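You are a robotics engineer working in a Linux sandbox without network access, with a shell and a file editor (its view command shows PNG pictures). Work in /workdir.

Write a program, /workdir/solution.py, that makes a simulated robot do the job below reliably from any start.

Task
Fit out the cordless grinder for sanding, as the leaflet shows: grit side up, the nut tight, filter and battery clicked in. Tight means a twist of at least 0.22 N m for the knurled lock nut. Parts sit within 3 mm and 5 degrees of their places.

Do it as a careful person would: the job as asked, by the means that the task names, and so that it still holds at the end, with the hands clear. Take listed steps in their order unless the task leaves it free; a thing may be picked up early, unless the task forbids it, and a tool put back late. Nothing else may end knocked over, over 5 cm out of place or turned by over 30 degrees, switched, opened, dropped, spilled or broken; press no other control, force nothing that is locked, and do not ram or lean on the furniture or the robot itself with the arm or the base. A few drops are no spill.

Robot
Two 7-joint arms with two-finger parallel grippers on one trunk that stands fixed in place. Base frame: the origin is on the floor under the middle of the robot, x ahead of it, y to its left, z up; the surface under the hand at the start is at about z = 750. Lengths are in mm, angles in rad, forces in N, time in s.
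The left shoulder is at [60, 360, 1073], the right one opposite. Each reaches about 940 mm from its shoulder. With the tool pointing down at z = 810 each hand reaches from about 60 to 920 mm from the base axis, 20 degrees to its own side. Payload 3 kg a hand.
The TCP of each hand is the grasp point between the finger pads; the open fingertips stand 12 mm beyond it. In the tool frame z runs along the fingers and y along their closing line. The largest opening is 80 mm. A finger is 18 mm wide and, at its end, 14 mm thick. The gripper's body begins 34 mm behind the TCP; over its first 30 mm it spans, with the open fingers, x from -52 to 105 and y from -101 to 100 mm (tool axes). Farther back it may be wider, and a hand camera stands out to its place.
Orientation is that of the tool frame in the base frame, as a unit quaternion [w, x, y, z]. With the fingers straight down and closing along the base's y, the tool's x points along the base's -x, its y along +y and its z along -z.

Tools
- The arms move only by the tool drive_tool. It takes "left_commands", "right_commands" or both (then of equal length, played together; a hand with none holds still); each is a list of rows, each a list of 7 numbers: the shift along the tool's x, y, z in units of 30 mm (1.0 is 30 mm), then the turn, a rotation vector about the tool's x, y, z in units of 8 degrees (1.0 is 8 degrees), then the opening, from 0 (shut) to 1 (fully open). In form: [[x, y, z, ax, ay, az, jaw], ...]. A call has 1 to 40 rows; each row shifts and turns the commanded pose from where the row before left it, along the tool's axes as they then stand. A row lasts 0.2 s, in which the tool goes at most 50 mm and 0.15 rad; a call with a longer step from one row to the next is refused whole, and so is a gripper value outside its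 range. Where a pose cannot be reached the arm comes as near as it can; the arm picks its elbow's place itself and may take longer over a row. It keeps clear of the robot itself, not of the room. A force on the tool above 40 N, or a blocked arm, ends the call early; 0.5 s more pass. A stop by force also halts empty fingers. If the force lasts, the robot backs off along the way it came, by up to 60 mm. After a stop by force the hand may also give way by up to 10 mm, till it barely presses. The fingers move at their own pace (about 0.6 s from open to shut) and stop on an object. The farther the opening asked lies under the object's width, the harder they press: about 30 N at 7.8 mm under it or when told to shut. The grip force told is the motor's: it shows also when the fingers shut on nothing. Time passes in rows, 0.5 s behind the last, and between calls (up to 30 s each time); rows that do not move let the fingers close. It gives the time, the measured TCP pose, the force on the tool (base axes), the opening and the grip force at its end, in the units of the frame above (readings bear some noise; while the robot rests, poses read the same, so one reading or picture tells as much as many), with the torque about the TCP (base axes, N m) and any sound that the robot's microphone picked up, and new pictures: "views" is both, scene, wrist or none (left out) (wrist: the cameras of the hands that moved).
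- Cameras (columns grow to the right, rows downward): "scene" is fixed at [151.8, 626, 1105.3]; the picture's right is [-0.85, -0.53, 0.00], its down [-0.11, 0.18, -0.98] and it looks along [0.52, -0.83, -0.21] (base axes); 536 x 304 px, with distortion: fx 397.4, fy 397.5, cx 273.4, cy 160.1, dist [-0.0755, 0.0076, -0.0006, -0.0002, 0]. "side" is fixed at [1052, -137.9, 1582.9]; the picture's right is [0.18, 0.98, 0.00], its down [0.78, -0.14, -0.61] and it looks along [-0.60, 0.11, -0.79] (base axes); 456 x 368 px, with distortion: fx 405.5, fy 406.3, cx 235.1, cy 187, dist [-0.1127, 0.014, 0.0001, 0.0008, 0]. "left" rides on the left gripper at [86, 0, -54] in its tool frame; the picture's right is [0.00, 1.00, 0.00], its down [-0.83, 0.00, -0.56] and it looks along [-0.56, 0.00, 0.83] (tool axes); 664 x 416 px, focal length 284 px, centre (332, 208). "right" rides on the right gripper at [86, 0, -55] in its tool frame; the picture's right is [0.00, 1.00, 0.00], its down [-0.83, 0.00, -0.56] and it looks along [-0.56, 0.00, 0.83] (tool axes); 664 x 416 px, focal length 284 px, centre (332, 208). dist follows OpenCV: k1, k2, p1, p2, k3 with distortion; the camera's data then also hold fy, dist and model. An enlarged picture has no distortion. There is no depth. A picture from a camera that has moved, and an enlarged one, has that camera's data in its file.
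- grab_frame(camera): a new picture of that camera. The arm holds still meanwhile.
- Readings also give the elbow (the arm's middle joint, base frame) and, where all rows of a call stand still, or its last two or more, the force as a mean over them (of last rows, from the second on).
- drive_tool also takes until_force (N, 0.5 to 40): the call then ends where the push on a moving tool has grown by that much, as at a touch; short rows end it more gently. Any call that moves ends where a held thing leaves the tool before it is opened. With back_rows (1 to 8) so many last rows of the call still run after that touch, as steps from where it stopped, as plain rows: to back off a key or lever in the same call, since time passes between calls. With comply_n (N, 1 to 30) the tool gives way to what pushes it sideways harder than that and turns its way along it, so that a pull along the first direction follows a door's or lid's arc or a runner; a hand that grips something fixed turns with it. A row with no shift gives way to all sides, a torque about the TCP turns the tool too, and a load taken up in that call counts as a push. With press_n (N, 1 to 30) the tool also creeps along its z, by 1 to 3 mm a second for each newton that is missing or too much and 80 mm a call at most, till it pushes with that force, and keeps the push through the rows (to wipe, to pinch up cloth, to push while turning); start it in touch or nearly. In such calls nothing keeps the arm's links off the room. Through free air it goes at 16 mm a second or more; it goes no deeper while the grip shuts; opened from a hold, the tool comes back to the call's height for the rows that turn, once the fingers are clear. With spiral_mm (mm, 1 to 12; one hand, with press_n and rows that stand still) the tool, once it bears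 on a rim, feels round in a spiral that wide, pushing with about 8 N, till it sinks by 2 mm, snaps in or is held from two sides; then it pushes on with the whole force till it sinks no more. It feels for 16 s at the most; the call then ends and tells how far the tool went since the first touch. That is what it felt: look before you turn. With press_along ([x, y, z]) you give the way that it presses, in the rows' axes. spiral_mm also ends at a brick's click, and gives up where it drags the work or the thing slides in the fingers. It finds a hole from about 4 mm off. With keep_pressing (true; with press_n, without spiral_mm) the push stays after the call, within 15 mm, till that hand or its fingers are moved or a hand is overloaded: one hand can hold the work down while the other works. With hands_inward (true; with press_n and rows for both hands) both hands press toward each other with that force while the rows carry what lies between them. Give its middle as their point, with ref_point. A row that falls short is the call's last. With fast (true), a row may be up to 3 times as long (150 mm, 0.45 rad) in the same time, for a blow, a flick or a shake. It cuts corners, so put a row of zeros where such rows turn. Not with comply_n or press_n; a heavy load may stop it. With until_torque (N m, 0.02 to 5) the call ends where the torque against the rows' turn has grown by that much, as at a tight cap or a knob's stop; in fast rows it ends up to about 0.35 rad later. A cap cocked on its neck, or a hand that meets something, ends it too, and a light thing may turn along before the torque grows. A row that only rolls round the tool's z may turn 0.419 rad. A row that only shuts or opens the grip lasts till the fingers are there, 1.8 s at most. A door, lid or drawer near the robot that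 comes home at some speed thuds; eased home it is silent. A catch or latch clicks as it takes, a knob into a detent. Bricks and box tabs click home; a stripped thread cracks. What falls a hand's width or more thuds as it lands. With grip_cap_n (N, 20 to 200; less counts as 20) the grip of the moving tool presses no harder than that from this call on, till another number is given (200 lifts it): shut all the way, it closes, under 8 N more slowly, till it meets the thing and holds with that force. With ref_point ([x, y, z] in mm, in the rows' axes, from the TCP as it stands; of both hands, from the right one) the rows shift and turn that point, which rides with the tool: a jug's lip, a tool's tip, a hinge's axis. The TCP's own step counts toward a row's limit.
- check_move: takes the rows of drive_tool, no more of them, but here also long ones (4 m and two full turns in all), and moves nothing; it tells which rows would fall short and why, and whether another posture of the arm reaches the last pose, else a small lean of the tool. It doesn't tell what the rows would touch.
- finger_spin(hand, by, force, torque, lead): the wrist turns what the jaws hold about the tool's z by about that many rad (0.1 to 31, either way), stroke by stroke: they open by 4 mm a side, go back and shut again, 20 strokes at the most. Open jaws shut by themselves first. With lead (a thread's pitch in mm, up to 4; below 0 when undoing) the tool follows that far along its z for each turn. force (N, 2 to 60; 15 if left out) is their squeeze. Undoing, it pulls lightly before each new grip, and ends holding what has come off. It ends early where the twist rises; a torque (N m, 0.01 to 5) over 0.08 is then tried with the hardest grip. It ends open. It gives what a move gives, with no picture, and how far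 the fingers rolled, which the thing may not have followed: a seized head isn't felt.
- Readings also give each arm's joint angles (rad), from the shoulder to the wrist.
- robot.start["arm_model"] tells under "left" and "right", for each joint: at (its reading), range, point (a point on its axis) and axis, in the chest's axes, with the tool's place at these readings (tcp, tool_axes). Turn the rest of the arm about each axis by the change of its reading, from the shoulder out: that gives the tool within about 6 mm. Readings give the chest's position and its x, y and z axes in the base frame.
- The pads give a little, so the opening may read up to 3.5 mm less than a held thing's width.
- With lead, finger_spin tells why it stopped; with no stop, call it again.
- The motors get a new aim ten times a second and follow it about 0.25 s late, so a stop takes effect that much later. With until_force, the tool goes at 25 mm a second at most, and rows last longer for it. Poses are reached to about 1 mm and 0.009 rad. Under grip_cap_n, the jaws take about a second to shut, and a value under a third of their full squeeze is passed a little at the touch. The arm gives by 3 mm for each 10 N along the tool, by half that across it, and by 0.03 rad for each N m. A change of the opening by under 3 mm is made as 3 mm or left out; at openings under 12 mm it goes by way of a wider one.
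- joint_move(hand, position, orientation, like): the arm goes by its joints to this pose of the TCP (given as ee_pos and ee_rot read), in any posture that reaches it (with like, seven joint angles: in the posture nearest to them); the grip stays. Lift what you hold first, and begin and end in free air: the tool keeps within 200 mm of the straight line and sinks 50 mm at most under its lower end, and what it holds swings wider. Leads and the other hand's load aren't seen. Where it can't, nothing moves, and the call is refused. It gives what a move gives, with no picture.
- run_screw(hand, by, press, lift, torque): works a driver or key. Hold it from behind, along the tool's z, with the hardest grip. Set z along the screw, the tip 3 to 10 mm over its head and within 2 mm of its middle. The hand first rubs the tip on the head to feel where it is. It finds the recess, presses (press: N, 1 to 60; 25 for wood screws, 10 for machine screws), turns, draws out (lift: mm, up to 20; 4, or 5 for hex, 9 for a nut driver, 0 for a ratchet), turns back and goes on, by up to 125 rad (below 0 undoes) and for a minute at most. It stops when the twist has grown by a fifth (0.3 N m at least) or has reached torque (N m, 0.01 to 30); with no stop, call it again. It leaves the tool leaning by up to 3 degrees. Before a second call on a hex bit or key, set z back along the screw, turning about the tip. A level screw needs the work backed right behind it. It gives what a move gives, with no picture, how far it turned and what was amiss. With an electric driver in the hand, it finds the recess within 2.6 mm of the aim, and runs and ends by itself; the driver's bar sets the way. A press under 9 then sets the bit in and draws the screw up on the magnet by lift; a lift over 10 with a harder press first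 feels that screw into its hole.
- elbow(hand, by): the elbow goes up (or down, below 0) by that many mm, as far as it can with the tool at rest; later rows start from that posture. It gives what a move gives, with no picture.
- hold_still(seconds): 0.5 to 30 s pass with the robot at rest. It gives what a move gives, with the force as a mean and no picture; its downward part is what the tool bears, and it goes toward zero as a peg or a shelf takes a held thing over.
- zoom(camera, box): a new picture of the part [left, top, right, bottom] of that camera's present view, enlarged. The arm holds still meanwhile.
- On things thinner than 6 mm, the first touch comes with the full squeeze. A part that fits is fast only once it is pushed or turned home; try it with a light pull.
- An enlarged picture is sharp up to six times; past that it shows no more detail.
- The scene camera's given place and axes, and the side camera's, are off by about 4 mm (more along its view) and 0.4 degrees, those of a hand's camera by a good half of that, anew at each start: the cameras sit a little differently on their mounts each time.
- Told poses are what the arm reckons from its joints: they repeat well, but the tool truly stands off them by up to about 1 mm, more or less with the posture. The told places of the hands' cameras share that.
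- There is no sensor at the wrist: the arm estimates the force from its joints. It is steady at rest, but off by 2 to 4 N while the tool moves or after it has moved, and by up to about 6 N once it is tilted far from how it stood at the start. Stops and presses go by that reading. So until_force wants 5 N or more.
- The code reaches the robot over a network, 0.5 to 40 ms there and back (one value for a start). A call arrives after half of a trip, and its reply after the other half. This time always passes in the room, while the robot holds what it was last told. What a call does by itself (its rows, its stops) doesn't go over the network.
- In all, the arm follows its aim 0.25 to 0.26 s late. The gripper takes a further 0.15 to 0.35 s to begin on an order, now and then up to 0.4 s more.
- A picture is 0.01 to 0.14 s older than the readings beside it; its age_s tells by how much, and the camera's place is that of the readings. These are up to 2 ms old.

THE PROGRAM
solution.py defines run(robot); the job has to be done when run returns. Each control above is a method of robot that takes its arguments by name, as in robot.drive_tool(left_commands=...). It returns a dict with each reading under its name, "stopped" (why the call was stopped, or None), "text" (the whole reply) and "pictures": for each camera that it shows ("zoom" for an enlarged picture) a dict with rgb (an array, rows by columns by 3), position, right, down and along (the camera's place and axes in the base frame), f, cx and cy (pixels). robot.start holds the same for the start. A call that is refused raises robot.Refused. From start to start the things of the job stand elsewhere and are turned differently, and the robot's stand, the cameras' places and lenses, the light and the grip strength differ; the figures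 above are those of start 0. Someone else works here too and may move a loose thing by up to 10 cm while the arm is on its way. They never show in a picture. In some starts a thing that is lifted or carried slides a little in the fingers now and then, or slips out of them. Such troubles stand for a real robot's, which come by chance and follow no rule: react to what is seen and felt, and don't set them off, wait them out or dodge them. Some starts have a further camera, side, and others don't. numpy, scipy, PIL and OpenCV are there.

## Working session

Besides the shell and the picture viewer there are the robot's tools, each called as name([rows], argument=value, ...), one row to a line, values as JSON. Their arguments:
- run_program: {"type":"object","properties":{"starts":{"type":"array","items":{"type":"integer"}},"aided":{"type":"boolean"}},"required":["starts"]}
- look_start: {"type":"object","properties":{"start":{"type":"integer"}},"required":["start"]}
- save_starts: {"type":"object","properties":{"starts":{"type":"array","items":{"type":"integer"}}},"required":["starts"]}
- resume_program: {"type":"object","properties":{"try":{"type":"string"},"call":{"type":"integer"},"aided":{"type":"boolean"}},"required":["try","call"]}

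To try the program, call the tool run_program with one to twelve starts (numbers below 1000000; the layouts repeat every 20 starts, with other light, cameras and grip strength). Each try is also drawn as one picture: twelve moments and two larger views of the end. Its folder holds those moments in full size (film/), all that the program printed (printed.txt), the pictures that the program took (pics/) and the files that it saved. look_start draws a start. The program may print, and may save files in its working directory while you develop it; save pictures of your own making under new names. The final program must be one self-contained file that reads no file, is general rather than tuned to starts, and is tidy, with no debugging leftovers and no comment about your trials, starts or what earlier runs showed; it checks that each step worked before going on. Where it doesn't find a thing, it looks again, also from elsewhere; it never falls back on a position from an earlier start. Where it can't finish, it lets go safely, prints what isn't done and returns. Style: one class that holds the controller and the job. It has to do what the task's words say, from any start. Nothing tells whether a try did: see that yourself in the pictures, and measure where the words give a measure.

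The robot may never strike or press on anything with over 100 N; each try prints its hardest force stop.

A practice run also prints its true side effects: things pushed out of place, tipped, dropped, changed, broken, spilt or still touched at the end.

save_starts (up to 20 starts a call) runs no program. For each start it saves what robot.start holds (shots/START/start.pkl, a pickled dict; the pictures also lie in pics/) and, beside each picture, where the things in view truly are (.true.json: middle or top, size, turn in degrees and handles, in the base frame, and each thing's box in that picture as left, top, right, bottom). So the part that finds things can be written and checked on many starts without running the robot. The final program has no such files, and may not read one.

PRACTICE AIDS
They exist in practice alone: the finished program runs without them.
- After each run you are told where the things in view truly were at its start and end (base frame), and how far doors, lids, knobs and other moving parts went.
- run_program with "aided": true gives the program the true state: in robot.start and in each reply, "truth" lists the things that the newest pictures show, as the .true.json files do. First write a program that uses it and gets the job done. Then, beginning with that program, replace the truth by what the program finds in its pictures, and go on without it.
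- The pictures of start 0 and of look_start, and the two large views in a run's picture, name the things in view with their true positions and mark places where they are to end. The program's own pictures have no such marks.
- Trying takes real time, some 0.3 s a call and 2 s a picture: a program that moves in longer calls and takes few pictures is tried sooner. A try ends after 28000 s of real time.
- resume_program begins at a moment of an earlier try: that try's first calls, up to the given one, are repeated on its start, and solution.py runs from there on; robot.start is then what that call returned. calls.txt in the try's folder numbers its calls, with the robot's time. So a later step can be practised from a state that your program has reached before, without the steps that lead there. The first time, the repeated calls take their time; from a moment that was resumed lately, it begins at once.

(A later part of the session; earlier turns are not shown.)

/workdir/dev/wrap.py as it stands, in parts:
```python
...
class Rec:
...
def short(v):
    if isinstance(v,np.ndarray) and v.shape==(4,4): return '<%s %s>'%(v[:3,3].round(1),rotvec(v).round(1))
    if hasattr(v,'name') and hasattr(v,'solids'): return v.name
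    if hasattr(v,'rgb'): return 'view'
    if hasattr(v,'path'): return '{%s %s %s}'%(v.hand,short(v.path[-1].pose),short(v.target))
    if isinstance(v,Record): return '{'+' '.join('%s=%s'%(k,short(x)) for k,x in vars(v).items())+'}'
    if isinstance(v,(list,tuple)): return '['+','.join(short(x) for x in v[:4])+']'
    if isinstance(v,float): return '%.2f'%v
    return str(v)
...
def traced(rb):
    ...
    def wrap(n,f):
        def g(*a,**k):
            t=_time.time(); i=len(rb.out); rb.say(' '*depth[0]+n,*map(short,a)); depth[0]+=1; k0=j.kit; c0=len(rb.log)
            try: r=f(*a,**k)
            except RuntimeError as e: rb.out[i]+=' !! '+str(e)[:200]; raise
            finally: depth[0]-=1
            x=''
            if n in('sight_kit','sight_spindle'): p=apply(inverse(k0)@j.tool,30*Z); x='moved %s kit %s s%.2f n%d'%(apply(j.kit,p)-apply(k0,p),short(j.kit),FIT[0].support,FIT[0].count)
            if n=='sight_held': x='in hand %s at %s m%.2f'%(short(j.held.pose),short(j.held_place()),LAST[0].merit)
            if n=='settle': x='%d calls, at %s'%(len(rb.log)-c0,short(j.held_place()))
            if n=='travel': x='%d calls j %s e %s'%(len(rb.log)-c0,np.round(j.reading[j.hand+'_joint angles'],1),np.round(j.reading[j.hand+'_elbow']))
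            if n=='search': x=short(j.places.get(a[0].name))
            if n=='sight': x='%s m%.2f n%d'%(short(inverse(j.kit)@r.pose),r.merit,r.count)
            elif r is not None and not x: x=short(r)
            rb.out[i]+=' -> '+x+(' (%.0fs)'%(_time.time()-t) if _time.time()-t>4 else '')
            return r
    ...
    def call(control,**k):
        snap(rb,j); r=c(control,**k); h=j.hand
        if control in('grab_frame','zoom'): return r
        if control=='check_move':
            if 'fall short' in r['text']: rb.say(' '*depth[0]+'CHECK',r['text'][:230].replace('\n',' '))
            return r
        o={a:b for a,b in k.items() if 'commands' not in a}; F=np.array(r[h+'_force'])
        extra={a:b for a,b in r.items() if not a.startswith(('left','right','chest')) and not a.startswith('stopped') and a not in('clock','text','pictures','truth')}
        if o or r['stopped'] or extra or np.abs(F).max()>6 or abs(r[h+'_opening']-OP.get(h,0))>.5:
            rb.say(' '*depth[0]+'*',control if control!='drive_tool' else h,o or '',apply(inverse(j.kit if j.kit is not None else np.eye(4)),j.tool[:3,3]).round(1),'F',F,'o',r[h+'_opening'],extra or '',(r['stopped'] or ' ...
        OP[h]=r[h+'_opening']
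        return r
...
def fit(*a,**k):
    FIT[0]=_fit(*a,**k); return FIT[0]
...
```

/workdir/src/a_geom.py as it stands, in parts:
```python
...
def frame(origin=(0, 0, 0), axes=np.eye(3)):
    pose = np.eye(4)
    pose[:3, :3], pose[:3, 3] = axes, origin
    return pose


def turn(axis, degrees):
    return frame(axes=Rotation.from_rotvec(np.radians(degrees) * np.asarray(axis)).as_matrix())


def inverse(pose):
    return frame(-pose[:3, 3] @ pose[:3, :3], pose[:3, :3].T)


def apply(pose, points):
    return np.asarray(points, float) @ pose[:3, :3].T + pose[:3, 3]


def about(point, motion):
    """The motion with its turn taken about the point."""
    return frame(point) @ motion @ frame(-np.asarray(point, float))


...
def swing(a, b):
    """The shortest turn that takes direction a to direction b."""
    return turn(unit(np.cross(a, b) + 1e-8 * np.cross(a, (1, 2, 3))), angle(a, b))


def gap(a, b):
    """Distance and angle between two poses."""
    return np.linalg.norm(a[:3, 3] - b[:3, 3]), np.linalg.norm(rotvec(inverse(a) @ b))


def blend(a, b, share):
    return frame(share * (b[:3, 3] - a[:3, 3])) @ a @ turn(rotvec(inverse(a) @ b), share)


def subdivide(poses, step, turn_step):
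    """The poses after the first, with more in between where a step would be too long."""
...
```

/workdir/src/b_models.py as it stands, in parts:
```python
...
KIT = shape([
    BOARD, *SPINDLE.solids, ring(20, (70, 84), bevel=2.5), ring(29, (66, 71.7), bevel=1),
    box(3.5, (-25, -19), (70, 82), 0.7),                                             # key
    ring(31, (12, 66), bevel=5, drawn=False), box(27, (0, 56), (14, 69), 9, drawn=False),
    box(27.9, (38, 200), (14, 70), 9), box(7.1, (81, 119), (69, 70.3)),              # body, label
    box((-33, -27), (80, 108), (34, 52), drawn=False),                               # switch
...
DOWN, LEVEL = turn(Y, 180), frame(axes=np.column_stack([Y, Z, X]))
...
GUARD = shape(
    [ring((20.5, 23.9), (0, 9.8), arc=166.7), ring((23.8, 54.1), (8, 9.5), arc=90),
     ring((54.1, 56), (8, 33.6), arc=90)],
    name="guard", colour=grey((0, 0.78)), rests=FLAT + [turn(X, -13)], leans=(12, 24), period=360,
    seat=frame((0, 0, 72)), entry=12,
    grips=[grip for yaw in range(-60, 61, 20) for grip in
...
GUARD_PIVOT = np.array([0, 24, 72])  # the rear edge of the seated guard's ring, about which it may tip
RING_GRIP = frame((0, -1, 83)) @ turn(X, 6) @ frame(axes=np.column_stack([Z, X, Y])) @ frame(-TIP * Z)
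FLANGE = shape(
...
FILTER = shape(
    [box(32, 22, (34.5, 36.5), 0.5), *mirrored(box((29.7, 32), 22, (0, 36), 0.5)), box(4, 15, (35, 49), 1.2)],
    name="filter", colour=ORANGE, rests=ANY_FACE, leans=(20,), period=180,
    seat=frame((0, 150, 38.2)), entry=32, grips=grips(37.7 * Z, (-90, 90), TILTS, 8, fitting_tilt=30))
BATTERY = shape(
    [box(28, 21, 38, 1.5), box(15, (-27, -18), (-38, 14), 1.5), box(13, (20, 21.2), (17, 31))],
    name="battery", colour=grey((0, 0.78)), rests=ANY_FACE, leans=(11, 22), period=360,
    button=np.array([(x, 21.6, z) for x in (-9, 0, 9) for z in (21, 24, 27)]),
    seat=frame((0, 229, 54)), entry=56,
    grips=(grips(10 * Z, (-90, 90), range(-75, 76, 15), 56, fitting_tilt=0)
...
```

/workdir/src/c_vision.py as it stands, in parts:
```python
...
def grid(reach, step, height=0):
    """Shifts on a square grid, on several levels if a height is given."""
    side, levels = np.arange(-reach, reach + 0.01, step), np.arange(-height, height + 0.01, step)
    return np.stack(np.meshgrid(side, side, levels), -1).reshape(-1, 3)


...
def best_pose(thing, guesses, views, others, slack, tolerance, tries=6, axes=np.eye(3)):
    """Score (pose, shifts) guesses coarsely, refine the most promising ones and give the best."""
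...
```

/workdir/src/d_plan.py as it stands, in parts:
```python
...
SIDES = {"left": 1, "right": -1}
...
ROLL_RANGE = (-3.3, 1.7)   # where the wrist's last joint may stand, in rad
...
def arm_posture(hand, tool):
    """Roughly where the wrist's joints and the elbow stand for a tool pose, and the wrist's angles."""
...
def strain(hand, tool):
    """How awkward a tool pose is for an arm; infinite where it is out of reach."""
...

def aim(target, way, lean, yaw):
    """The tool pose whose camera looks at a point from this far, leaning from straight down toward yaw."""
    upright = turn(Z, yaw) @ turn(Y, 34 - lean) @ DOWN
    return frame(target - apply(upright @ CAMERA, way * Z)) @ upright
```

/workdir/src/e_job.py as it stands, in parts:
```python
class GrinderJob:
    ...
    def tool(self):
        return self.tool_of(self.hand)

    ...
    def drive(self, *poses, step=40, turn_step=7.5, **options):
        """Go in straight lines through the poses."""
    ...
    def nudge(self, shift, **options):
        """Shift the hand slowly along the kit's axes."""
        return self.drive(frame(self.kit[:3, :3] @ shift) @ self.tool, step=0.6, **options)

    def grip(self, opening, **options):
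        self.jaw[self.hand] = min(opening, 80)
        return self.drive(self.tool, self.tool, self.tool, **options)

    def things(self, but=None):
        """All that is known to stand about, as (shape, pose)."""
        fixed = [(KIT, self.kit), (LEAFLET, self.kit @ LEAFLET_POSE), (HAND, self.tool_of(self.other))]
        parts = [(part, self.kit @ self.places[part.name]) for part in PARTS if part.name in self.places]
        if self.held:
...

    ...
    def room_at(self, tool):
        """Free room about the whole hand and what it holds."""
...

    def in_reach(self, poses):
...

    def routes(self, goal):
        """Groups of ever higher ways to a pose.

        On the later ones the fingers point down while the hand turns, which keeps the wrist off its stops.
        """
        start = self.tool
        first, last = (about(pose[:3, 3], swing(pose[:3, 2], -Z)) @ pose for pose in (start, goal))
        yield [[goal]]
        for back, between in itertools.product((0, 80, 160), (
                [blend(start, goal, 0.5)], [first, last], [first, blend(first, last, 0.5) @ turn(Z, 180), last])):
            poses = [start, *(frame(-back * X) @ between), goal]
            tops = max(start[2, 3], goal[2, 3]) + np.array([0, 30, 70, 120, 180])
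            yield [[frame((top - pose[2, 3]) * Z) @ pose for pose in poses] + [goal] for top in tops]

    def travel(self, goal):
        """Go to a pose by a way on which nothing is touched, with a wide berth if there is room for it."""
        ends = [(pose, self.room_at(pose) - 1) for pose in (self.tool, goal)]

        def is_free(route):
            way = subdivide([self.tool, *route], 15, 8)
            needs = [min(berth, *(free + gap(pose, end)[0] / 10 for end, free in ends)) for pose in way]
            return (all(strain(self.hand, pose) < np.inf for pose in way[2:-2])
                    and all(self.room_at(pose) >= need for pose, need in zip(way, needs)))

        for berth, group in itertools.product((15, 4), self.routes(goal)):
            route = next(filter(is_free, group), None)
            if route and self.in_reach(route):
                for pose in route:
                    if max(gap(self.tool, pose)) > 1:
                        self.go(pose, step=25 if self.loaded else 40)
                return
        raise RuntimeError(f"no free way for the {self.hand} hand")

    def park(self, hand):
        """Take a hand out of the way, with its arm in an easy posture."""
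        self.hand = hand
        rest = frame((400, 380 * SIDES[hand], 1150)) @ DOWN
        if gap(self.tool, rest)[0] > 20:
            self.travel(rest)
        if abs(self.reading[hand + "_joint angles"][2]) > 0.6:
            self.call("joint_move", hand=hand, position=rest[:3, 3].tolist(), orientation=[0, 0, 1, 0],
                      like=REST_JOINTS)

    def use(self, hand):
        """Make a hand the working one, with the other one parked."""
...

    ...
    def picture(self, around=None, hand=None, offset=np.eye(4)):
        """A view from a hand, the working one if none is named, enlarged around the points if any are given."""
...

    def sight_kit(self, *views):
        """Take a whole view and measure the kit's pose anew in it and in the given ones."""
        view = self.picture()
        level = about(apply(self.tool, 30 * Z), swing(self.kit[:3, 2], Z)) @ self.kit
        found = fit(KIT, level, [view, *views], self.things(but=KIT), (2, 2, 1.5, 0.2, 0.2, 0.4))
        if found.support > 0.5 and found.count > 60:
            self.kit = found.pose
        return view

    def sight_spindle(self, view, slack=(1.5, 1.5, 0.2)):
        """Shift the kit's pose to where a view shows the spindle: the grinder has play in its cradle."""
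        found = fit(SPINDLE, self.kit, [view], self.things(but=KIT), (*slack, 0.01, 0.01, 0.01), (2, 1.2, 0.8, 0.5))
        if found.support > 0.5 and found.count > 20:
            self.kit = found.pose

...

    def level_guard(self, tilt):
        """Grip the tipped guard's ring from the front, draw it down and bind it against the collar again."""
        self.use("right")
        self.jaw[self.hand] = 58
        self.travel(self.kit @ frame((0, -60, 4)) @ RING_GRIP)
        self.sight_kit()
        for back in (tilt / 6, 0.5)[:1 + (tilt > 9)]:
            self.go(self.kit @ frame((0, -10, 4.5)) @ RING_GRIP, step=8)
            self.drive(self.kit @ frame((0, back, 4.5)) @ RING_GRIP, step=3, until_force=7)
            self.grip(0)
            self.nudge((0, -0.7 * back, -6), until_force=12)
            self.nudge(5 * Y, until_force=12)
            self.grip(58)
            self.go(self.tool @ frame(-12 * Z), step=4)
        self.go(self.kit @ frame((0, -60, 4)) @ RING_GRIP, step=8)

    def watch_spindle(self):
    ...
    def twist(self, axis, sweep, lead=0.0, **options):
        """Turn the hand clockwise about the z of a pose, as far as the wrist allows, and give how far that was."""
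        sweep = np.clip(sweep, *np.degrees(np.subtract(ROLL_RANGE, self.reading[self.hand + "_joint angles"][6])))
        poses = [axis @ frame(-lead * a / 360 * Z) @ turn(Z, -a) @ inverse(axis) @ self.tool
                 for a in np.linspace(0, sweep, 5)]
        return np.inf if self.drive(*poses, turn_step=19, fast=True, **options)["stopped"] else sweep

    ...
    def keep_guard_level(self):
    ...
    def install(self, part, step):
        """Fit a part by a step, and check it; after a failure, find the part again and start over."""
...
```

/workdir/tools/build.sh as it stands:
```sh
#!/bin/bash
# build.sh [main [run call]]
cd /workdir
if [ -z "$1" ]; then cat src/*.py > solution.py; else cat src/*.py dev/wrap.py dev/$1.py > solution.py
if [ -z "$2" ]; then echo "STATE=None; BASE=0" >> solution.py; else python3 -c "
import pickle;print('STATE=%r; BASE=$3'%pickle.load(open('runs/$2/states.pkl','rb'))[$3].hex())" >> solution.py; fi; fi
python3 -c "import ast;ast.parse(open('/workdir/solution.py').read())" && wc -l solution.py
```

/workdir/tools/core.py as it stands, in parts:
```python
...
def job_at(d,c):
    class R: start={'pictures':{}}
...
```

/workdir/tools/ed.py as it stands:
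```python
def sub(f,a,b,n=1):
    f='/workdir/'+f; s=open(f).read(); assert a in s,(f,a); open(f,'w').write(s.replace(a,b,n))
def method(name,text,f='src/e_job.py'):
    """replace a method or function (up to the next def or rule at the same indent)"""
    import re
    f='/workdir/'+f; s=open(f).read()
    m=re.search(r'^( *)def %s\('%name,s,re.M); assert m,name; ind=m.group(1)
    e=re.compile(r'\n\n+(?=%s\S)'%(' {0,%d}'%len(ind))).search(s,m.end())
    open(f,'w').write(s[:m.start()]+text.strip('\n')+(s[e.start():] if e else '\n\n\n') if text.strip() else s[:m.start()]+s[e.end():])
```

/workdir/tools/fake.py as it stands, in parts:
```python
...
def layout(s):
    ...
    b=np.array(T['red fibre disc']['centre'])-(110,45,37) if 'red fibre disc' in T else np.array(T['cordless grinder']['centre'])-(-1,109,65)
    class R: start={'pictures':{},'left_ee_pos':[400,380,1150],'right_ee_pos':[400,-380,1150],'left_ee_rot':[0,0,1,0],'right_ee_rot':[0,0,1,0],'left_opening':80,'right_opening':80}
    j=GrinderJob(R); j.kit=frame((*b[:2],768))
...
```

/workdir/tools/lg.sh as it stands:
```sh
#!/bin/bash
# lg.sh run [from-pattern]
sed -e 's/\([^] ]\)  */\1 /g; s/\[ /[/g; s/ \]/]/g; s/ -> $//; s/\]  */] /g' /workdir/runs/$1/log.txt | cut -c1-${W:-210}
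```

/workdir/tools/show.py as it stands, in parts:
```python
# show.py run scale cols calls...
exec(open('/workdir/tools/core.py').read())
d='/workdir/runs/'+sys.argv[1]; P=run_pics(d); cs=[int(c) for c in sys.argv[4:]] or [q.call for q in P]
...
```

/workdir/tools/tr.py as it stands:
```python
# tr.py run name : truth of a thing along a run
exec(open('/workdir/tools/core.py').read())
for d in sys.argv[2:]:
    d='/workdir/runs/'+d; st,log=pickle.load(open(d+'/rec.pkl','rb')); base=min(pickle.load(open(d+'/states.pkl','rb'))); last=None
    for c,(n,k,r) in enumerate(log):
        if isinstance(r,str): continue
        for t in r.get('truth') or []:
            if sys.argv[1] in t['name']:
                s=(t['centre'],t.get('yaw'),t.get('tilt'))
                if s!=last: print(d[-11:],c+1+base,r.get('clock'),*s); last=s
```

```bash
cd /workdir && python3 - <<'E'
exec(open('tools/ed.py').read())
F='src/e_job.py'
sub('src/d_plan.py','''def aim(target''','''def even_roll(hand, poses):
    """A way through the poses on which the wrist rolls evenly from its first angle to its last."""
    way = [poses[0]] + subdivide(poses, 120, 30)
    rolls = np.array([arm_posture(hand, pose).roll for pose in way])
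    excess = rolls - np.linspace(rolls[0], rolls[-1], len(way))
    return [pose @ turn(Z, SIDES[hand] * degrees) for pose, degrees in zip(way, excess)]


def fingers_down(tool):
    return about(tool[:3, 3], swing(tool[:3, 2], -Z)) @ tool


def aim(target''')
method('go','''
    def go(self, *poses, **options):
        """Go through the poses and make sure that the hand got to the last."""
        for way in (poses, poses[-1:]):
            stopped = self.drive(*way, **options)["stopped"]
            short, sweep = gap(self.tool, poses[-1])
            if not stopped and short < 3 and sweep < 2:
                return
            if stopped or short > 15:
                break
        raise RuntimeError(stopped or f"the {self.hand} hand fell short by {short:.0f} mm and {sweep:.0f} degrees")
''')
method('routes','''
    def routes(self, goal):
        """Groups of ever higher ways to a pose; a way has up to three legs: up, across and down.

        On the later ones the fingers point down in between, which keeps the wrist off its stops.
        """
        start = self.tool
        half = blend(start, goal, 0.5)
        yield [[[goal]]]
        for back, between in itertools.product((0, 80, 160), (
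                [half], [fingers_down(half)], [fingers_down(start), fingers_down(goal)])):
            poses = [start, *(frame(-back * X) @ between), goal]
            tops = max(start[2, 3], goal[2, 3]) + np.array([0, 30, 70, 120, 180])
            across = [even_roll(self.hand, [frame((top - pose[2, 3]) * Z) @ pose for pose in poses]) for top in tops]
            yield [[way[:1], way[1:], [goal]] for way in across]
''')
sub(F,'way = subdivide([self.tool, *route], 15, 8)','way = subdivide(sum(route, [self.tool]), 15, 8)')
sub(F,'''            if route and self.in_reach(route):
                for pose in route:
                    if max(gap(self.tool, pose)) > 1:
                        self.go(pose, step=25 if self.loaded else 40)
''','''            if route and self.in_reach(sum(route, [])):
                for leg in route:
                    if max(gap(self.tool, leg[-1])) > 1:
                        self.go(*leg, step=25 if self.loaded else 40)
''')
sub(F,'rest = frame((400, 380 * SIDES[hand], 1150)) @ DOWN','rest = frame((400, 470 * SIDES[hand] - 80, 1150)) @ DOWN')
sub(F,'''        sweep = np.clip(sweep, *np.degrees(np.subtract(ROLL_RANGE, self.reading[self.hand + "_joint angles"][6])))
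''','''        limits = SIDES[self.hand] * np.subtract(self.reading[self.hand + "_joint angles"][6], ROLL_RANGE)
        sweep = np.clip(sweep, *sorted(np.degrees(limits)))
''')
method('level_guard','''
    def level_guard(self, tilt):
        """Grip the tipped guard's ring from the front, draw it down and bind it against the collar again."""
        rise = 2 + 0.4 * tilt
        self.use("right")
        self.jaw[self.hand] = 58
        self.travel(self.kit @ frame((0, -60, rise)) @ RING_GRIP)
        self.sight_kit()
        self.go(self.kit @ frame((0, -10, rise)) @ RING_GRIP, step=8)
        self.drive(self.kit @ frame(rise * Z) @ RING_GRIP, step=2, until_force=7)
        self.grip(0)
        self.nudge((0, -tilt / 8, -rise - 2), until_force=12)
        self.nudge(6 * Y, until_force=12)
        self.grip(58)
        self.go(self.tool @ frame(-12 * Z), self.kit @ frame((0, -60, 4)) @ RING_GRIP, step=6)
''')
sub('dev/wrap.py','''    if hasattr(v,'rgb'): return 'view'
''','''    if hasattr(v,'rgb'): return 'view'
    if callable(v): return ''
''')
sub('dev/wrap.py',"r['text'][:230].replace('\\n',' ')","r['text'][:230].replace('\\n',' ').replace('(1 is at the shoulder)','').replace('another posture of the arm reaches the last pose','AP').replace('hand would fall short','')")
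sub('dev/wrap.py',"str(e)[:200]; raise\n            finally","str(e).split('; the comm')[0][-50:]; raise\n            finally")
E
cat > /tmp/t.py <<'E'
exec(open('/workdir/tools/core.py').read())
for d,c,g,r in (('runs/027_start1',113,[502.4,-230.9,915.9],[-91,57.8,-44.8]),('runs/027_start3',115,[554.8,-23.2,914.7],[-90,57.3,-44.9])):
    j=job_at(d,c); goal=frame(g)@turn(r,1); j.reading['right_ee_pos']=[400,-550,1150]
    for gi,group in enumerate(j.routes(goal)):
        if gi>4: continue
        for route in group[:3]:
            way=subdivide(sum(route,[j.tool]),15,8); R=[j.room_at(p) for p in way]; S=[strain('left',p) for p in way]
            k=int(np.argmin(R)); b=[arm_posture('left',p) for p,s in zip(way,S) if s==np.inf]
            print(gi,len(way),'room %.1f at %d'%(R[k],k),'minbend %d'%min(arm_posture('left',p).bend for p in way),'inf',len(b),[(round(a.span),round(a.roll),round(a.bend)) for a in b[:2]])
E
python3 /tmp/t.py
cat > dev/m_g.py <<'E'
def main(rb):
    j=traced(rb); j.keep_guard_level()
    for p in (FILTER,BATTERY): j.install(p,j.click_in); j.fitted.append(p.name); j.keep_guard_level()
E
tools/build.sh m_g 027_start2 348
```

```text
0 22 room -9.7 at 5 minbend 0 inf 0 []
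1 34 room 5.6 at 23 minbend -1 inf 0 []
1 39 room 25.0 at 0 minbend -2 inf 0 []
1 48 room 25.0 at 0 minbend -4 inf 0 []
2 45 room -20.6 at 20 minbend 25 inf 0 []
2 48 room -0.9 at 35 minbend 28 inf 0 []
2 54 room 17.8 at 33 minbend 30 inf 0 []
3 58 room -19.5 at 26 minbend 30 inf 0 []
3 61 room -0.9 at 38 minbend 30 inf 0 []
3 66 room 19.0 at 36 minbend 30 inf 0 []
4 30 room 7.3 at 21 minbend 0 inf 0 []
4 35 room 25.0 at 0 minbend -2 inf 0 []
4 45 room 25.0 at 0 minbend -5 inf 0 []
0 22 room -10.5 at 5 minbend 11 inf 0 []
1 30 room 7.7 at 10 minbend 11 inf 0 []
1 34 room 25.0 at 0 minbend 9 inf 0 []
1 42 room 25.0 at 0 minbend 5 inf 0 []
2 45 room -16.3 at 17 minbend 31 inf 0 []
2 47 room -0.9 at 28 minbend 34 inf 0 []
2 53 room 21.3 at 30 minbend 39 inf 0 []
3 61 room -15.2 at 24 minbend 45 inf 0 []
3 63 room -0.8 at 32 minbend 45 inf 0 []
3 69 room 21.4 at 36 minbend 45 inf 0 []
4 30 room 14.5 at 11 minbend 14 inf 0 []
4 34 room 25.0 at 0 minbend 12 inf 0 []
4 42 room 25.0 at 0 minbend 8 inf 0 []
1557 solution.py
```

resume_program(try="027_start2", call=348, aided=true)

```text
start 2: the program ran to its end; ended at 627 s after 33 calls; force stops 0; side effects: none; picture: runs/028_start2/film.png
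truly, at the start (base frame, mm): disc guard middle [710.0, 297.0, 785.0], turned -90.0 degrees; brass inner flange middle [521.0, -192.0, 772.0], turned 108.0 degrees; rubber backing pad middle [715.0, 150.0, 803.0], turned -90.0 degrees; red fibre disc middle [715.0, 15.0, 805.0], turned -90.0 degrees; knurled lock nut middle [630.0, -136.0, 774.0], turned 57.0 degrees; orange dust filter middle [710.0, -135.0, 793.0], turned -90.0 degrees; battery pack middle [647.0, 402.0, 784.0], turned 90.0 degrees; used sanding disc middle [535.0, 555.0, 851.0], turned -90.0 degrees; grinder pad middle [535.0, 555.0, 844.0], turned to 0.0 degrees (shut 0.0, open 360.0); flat file middle [605.0, 475.0, 752.0], turned 3.0 degrees; glue spreader middle [575.0, 705.0, 1021.0], turned -65.0 degrees; cordless grinder middle [604.0, 79.0, 833.0], turned -90.0 degrees; angle grinder middle [656.0, 555.0, 786.0], turned -180.0 degrees
truly, at the end (base frame, mm): disc guard middle [609.0, -2.0, 858.0], turned -93.0 degrees; brass inner flange middle [607.0, -23.0, 856.0], turned 165.0 degrees; rubber backing pad middle [606.0, -22.0, 868.0], turned -134.0 degrees; red fibre disc middle [608.0, -23.0, 876.0], turned -51.0 degrees; knurled lock nut middle [607.0, -23.0, 882.0], turned 49.0 degrees; orange dust filter middle [711.0, -129.0, 793.0], turned -90.0 degrees; battery pack middle [649.0, 407.0, 784.0], turned 90.0 degrees; cordless grinder middle [606.0, 86.0, 832.0], turned -90.0 degrees; grinder kit board middle [722.0, 71.0, 785.0], turned -90.0 degrees; grinder leaflet middle [868.0, 70.0, 901.0], turned -90.0 degrees; used sanding disc middle [535.0, 555.0, 851.0], turned -90.0 degrees; grinder pad middle [535.0, 555.0, 844.0], turned to 0.0 degrees (shut 0.0, open 360.0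); glue spreader middle [575.0, 705.0, 1021.0], turned -65.0 degrees; laminate chip middle [720.0, -250.0, 751.0], turned 50.0 degrees; laminate chip middle [390.0, -215.0, 751.0], turned -30.0 degrees
truly, parts that move: grinder pad turns from 0 (shut) to 360 (open) degrees: 0 at the start, 0 to 0 on the way, 0 at the end
aise RuntimeError(f"the {part.name} is not on its seat")
RuntimeError: the guard is not on its seat
```

```bash
cd /workdir; W=170 tools/lg.sh 028_start2 | grep -v 'sight_kit\|look_at\|back_off\|release\|line_up' ; python3 tools/tr.py guard 028_start2
```

```text
[348] keep_guard_level !! the guard is not on its seat
[348] travel <[602.7 -32.7 1002.3] [-0. -161. -0.]> -> 2 calls j [0.3 0.5 0.3 1.5 0. 1.4 0.5] e [271. -275. 1307.]
[350] * right [-2.5 0.7 233.8] F [4.4 0.9 -0.8] o 80.0 
[351] inspect guard -> [4.68,12.05]
[352] level_guard 12.05 -> (63s)
[352] travel <[604.8 -105.8 857.2] [-64.8 -64.8 -71.8]> -> 3 calls j [-0.2 0.8 0.3 1.9 1.5 1.4 0.4] e [345. -400. 1227.] (4s)
[354] * right [-0. -73.4 233.7] F [-3.6 -1.9 -0.8] o 57.9 
[358] * right {'until_force': 7} [-0.2 -18.1 86.6] F [-4.4 0.5 -6.9] o 58.2 stopped in row 6 (right hand): TOUCH
[359] * right [0.8 -23.9 84.8] F [-2.9 -7.9 -6.2] o 6.7 
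[360] * right {'until_force': 12} [0.9 -24. 84.7] F [-2.5 0.2 -2.2] o 6.7 stopped in row 13 (right hand): TOUCH
[361] * right {'until_force': 12} [0.9 -24. 84.7] F [-2.6 -0.3 -1.8] o 6.7 stopped in row 9 (right hand): TOUCH
[362] * right [1.8 -23.9 84.3] F [-2.2 0.4 -1.8] o 57.9 
[363] travel <[603.6 -32.2 1003.2] [-0. -161. -0.]> -> 4 calls j [0.3 0.5 0.3 1.5 0. 1.4 0.5] e [272. -276. 1307.] (5s)
[368] * right [-2.3 1.5 233.3] F [1.7 1.3 -1.9] o 80.0 
[369] inspect guard !! the guard is not on its seat
[370] travel <[603.5 -31. 1002.3] [-0. -161. -0.]> -> 1 calls j [0.3 0.5 0.3 1.5 0. 1.4 0.5] e [273. -276. 1306.]
[373] travel <[616.6 -29.7 953.2] [-0. -161. -0.]> -> 2 calls j [0.3 0.6 0.3 1.5 0. 1.3 0.5] e [291. -271. 1286.]
[377] travel <[585.4 -30. 1068.5] [-0. -161. -0.]> -> 2 calls j [0.3 0.4 0.3 1.5 0.1 1.5 0.6] e [249. -281. 1328.]
[381] TRACE [('run', 1489), ('main', 1555), ('keep_guard_level', 1383), ('inspect', 1378)] RuntimeError: the guard is not on its seat
[381] real 80 s, in calls 75
/028_start2 349 None [606.0, -11.0, 858.0] -92.0 13
/028_start2 357 599.6 [606.0, -11.0, 858.0] -93.0 13
/028_start2 359 603.5 [608.0, 0.0, 860.0] -93.0 13
/028_start2 360 606.6 [608.0, 0.0, 860.0] -93.0 14
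/028_start2 361 608.9 [608.0, 0.0, 859.0] -93.0 14
/028_start2 362 610.8 [609.0, -2.0, 858.0] -93.0 14
```

```bash
cd /workdir && tools/lg.sh 028_start2 | grep sight_kit; for r in 027_start0 027_start1 027_start2 027_start3; do tools/lg.sh $r | grep sight_kit | sed 's/.* s\([01]\)/\1/' | tr '\n' ' '; echo; done
```

```text
[350] sight_kit -> moved [-0. 0.09 0.14] kit <[604.4 -32.5 768.7] [0.1 0.1 0.1]> s0.88 n575
[355] sight_kit -> moved [0.88 0.38 0.88] kit <[605.7 -32.4 769.5] [-0.1 -0.1 0.]> s0.86 n419
[368] sight_kit -> moved [-0.1 1.12 -0.83] kit <[605.5 -31. 768.6] [0. -0. -0.4]> s0.50 n570
[371] sight_kit -> moved [0.23 1.14 -0.86] kit <[605.4 -29.6 767.8] [0.1 0. -0.5]> s0.54 n571
[375] sight_kit -> moved [0.21 -0.2 -0.53] kit <[605.6 -29.9 767.2] [0. 0. -0.4]> s0.60 n470
[379] sight_kit -> moved [-0.14 -0.84 0.94] kit <[604.9 -30.8 768.1] [0. 0.2 -0.4]> s0.56 n643
0.80 n597 0.84 n688 0.96 n52 0.81 n728 0.81 n687 0.80 n695 0.81 n612 0.75 n125 0.80 n589 0.73 n96 0.82 n640 0.62 n73 0.85 n595 0.86 n537 0.87 n525 0.86 n155 0.75 n599 0.84 n577 
0.80 n599 0.82 n691 0.85 n57 0.78 n691 0.79 n685 0.77 n611 0.77 n74 0.82 n628 0.83 n541 0.80 n163 
0.73 n627 0.87 n690 0.87 n700 0.80 n579 0.95 n60 0.74 n690 0.76 n667 0.71 n610 0.92 n65 0.69 n339 0.74 n276 0.74 n274 0.81 n156 0.88 n593 0.74 n124 0.90 n542 0.95 n163 0.83 n492 0.86 n390 0.87 n381 0.86 n381 0.78 n578 0.78 n576 0.86 n395 0.85 n577 0.85 n401 0.87 n574 0.87 n407 0.84 n572 0.85 n394 
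0.84 n597 0.89 n686 0.86 n195 0.81 n714 0.84 n671 0.82 n600 0.75 n266 0.81 n359 0.79 n314 0.80 n303 0.79 n305 0.87 n152 
```

```bash
cd /workdir && python3 - <<'E'
exec(open('tools/ed.py').read())
F='src/e_job.py'
method('sight_kit','''
    def sight_kit(self, *views):
        """Take a whole view and measure the kit's pose anew in it and in the given ones."""
        views, others = [self.picture(), *views], self.things(but=KIT)
        level = about(apply(self.tool, 30 * Z), swing(self.kit[:3, 2], Z)) @ self.kit
        found = fit(KIT, level, views, others, (2, 2, 1.5, 0.2, 0.2, 0.4))
        if found.support < 0.7 and found.count > 200:
            guesses = [(level @ turn(Z, yaw), grid(20, 2)) for yaw in range(-4, 5)]
            pushed = best_pose(KIT, guesses, views, others, (4, 4, 1.5, 0.2, 0.2, 1), 2.5, tries=3)
            found = pushed if pushed.support > found.support + 0.08 else found
        if found.support > 0.5 and found.count > 60:
            self.kit = found.pose
        return views[0]
''')
method('level_guard','''
    def prop_guard(self):
        """Raise the tipped guard's wall with the left hand's fingertips, and keep it up."""
        tipped, level = (frame(apply(pose, GUARD_BACK)) @ PROP for pose in (self.places[GUARD.name], GUARD.seat))
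        self.use("left")
        self.jaw[self.hand] = 0
        self.travel(self.kit @ frame((0, 8, 40)) @ tipped)
        self.sight_kit()
        self.go(self.kit @ frame(6 * Y) @ tipped, step=10)
        self.nudge(-9 * Y, until_force=5)
        self.nudge((level - tipped)[:3, 3] - 1.5 * Y, until_force=7)

    def level_guard(self, tilt):
        """Grip the tipped guard's ring from the front, draw it down and bind it against the collar again."""
        self.use("right")
        if tilt > 7.5:
            self.prop_guard()
        self.hand, self.jaw["right"] = "right", 58
        self.travel(self.kit @ frame(-60 * Y) @ RING_GRIP)
        self.sight_kit()
        self.go(self.kit @ frame(-12 * Y) @ RING_GRIP, step=8)
        self.drive(self.kit @ RING_GRIP, step=2, until_force=7)
        if gap(self.tool, self.kit @ RING_GRIP)[0] < 3:
            self.grip(42)
        if tilt > 7.5:
            self.hand = "left"
            self.go(self.kit @ frame(10 * Y) @ inverse(self.kit) @ self.tool, step=3)
            self.use("right")
        self.nudge((0, -0.5, -5), until_force=12)
        self.nudge(6 * Y, until_force=12)
        self.grip(58)
        self.go(self.tool @ frame(-12 * Z), self.kit @ frame(-60 * Y) @ RING_GRIP, step=6)
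''')
sub('src/b_models.py','RING_GRIP = frame((0, -1, 83))','''GUARD_BACK = np.array([0, 56, 33.6])  # the top of its wall's middle
PROP = frame((0, 8.8, 4)) @ turn(Z, -90) @ DOWN
RING_GRIP = frame((0, -1, 86))''')
E
tools/build.sh m_g 027_start2 348
```

```text
1580 solution.py
```

resume_program(try="027_start2", call=348, aided=true)

```text
start 2: the program ran to its end; ended at 995 s after 377 calls; force stops 0; side effects: none; picture: runs/029_start2/film.png
truly, at the start (base frame, mm): disc guard middle [710.0, 297.0, 785.0], turned -90.0 degrees; brass inner flange middle [521.0, -192.0, 772.0], turned 108.0 degrees; rubber backing pad middle [715.0, 150.0, 803.0], turned -90.0 degrees; red fibre disc middle [715.0, 15.0, 805.0], turned -90.0 degrees; knurled lock nut middle [630.0, -136.0, 774.0], turned 57.0 degrees; orange dust filter middle [710.0, -135.0, 793.0], turned -90.0 degrees; battery pack middle [647.0, 402.0, 784.0], turned 90.0 degrees; used sanding disc middle [535.0, 555.0, 851.0], turned -90.0 degrees; grinder pad middle [535.0, 555.0, 844.0], turned to 0.0 degrees (shut 0.0, open 360.0); flat file middle [605.0, 475.0, 752.0], turned 3.0 degrees; glue spreader middle [575.0, 705.0, 1021.0], turned -65.0 degrees; cordless grinder middle [604.0, 79.0, 833.0], turned -90.0 degrees; angle grinder middle [656.0, 555.0, 786.0], turned -180.0 degrees
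truly, at the end (base frame, mm): disc guard middle [605.0, -13.0, 857.0], turned -90.0 degrees; brass inner flange middle [605.0, -32.0, 856.0], turned 166.0 degrees; rubber backing pad middle [604.0, -31.0, 868.0], turned -134.0 degrees; red fibre disc middle [606.0, -32.0, 876.0], turned -51.0 degrees; knurled lock nut middle [605.0, -32.0, 882.0], turned 50.0 degrees; orange dust filter middle [604.0, 118.0, 831.0], turned -90.0 degrees; battery pack middle [634.0, 294.0, 806.0], turned 121.0 degrees; flat file middle [605.0, 475.0, 752.0], turned 3.0 degrees; cordless grinder middle [603.0, 77.0, 832.0], turned -90.0 degrees; grinder kit board middle [719.0, 63.0, 785.0], turned -90.0 degrees; angle grinder middle [656.0, 555.0, 786.0], turned -180.0 degrees; used sanding disc middle [535.0, 555.0, 851.0], turned -90.0 degrees; grinder pad middle [535.0, 555.0, 844.0], turned to 0.0 degrees (shut 0.0, open 360.0); grinder leaflet middle [865.0, 64.0, 901.0], turned -90.0 degrees; cut-off glue bottle middle [575.0, 705.0, 885.0], turned -90.0 degrees; plywood block middle [745.0, 683.0, 759.0], turned -2.0 degrees
truly, parts that move: grinder pad turns from 0 (shut) to 360 (open) degrees: 0 at the start, 0 to 0 on the way, 0 at the end
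Fitting the filter: the right hand fell short by 23 mm and 1 degrees.
Fitting the battery: no grip serves for fitting the battery.
Fitting the battery: no grip serves for fitting the battery.
Fitting the battery: no grip serves for fitting the battery.
Fitting the battery: no grip serves for fitting the battery.
Fitting the battery: no grip serves for fitting the battery.
 RuntimeError(f"the {part.name} could not be fitted")
RuntimeError: the battery could not be fitted
```

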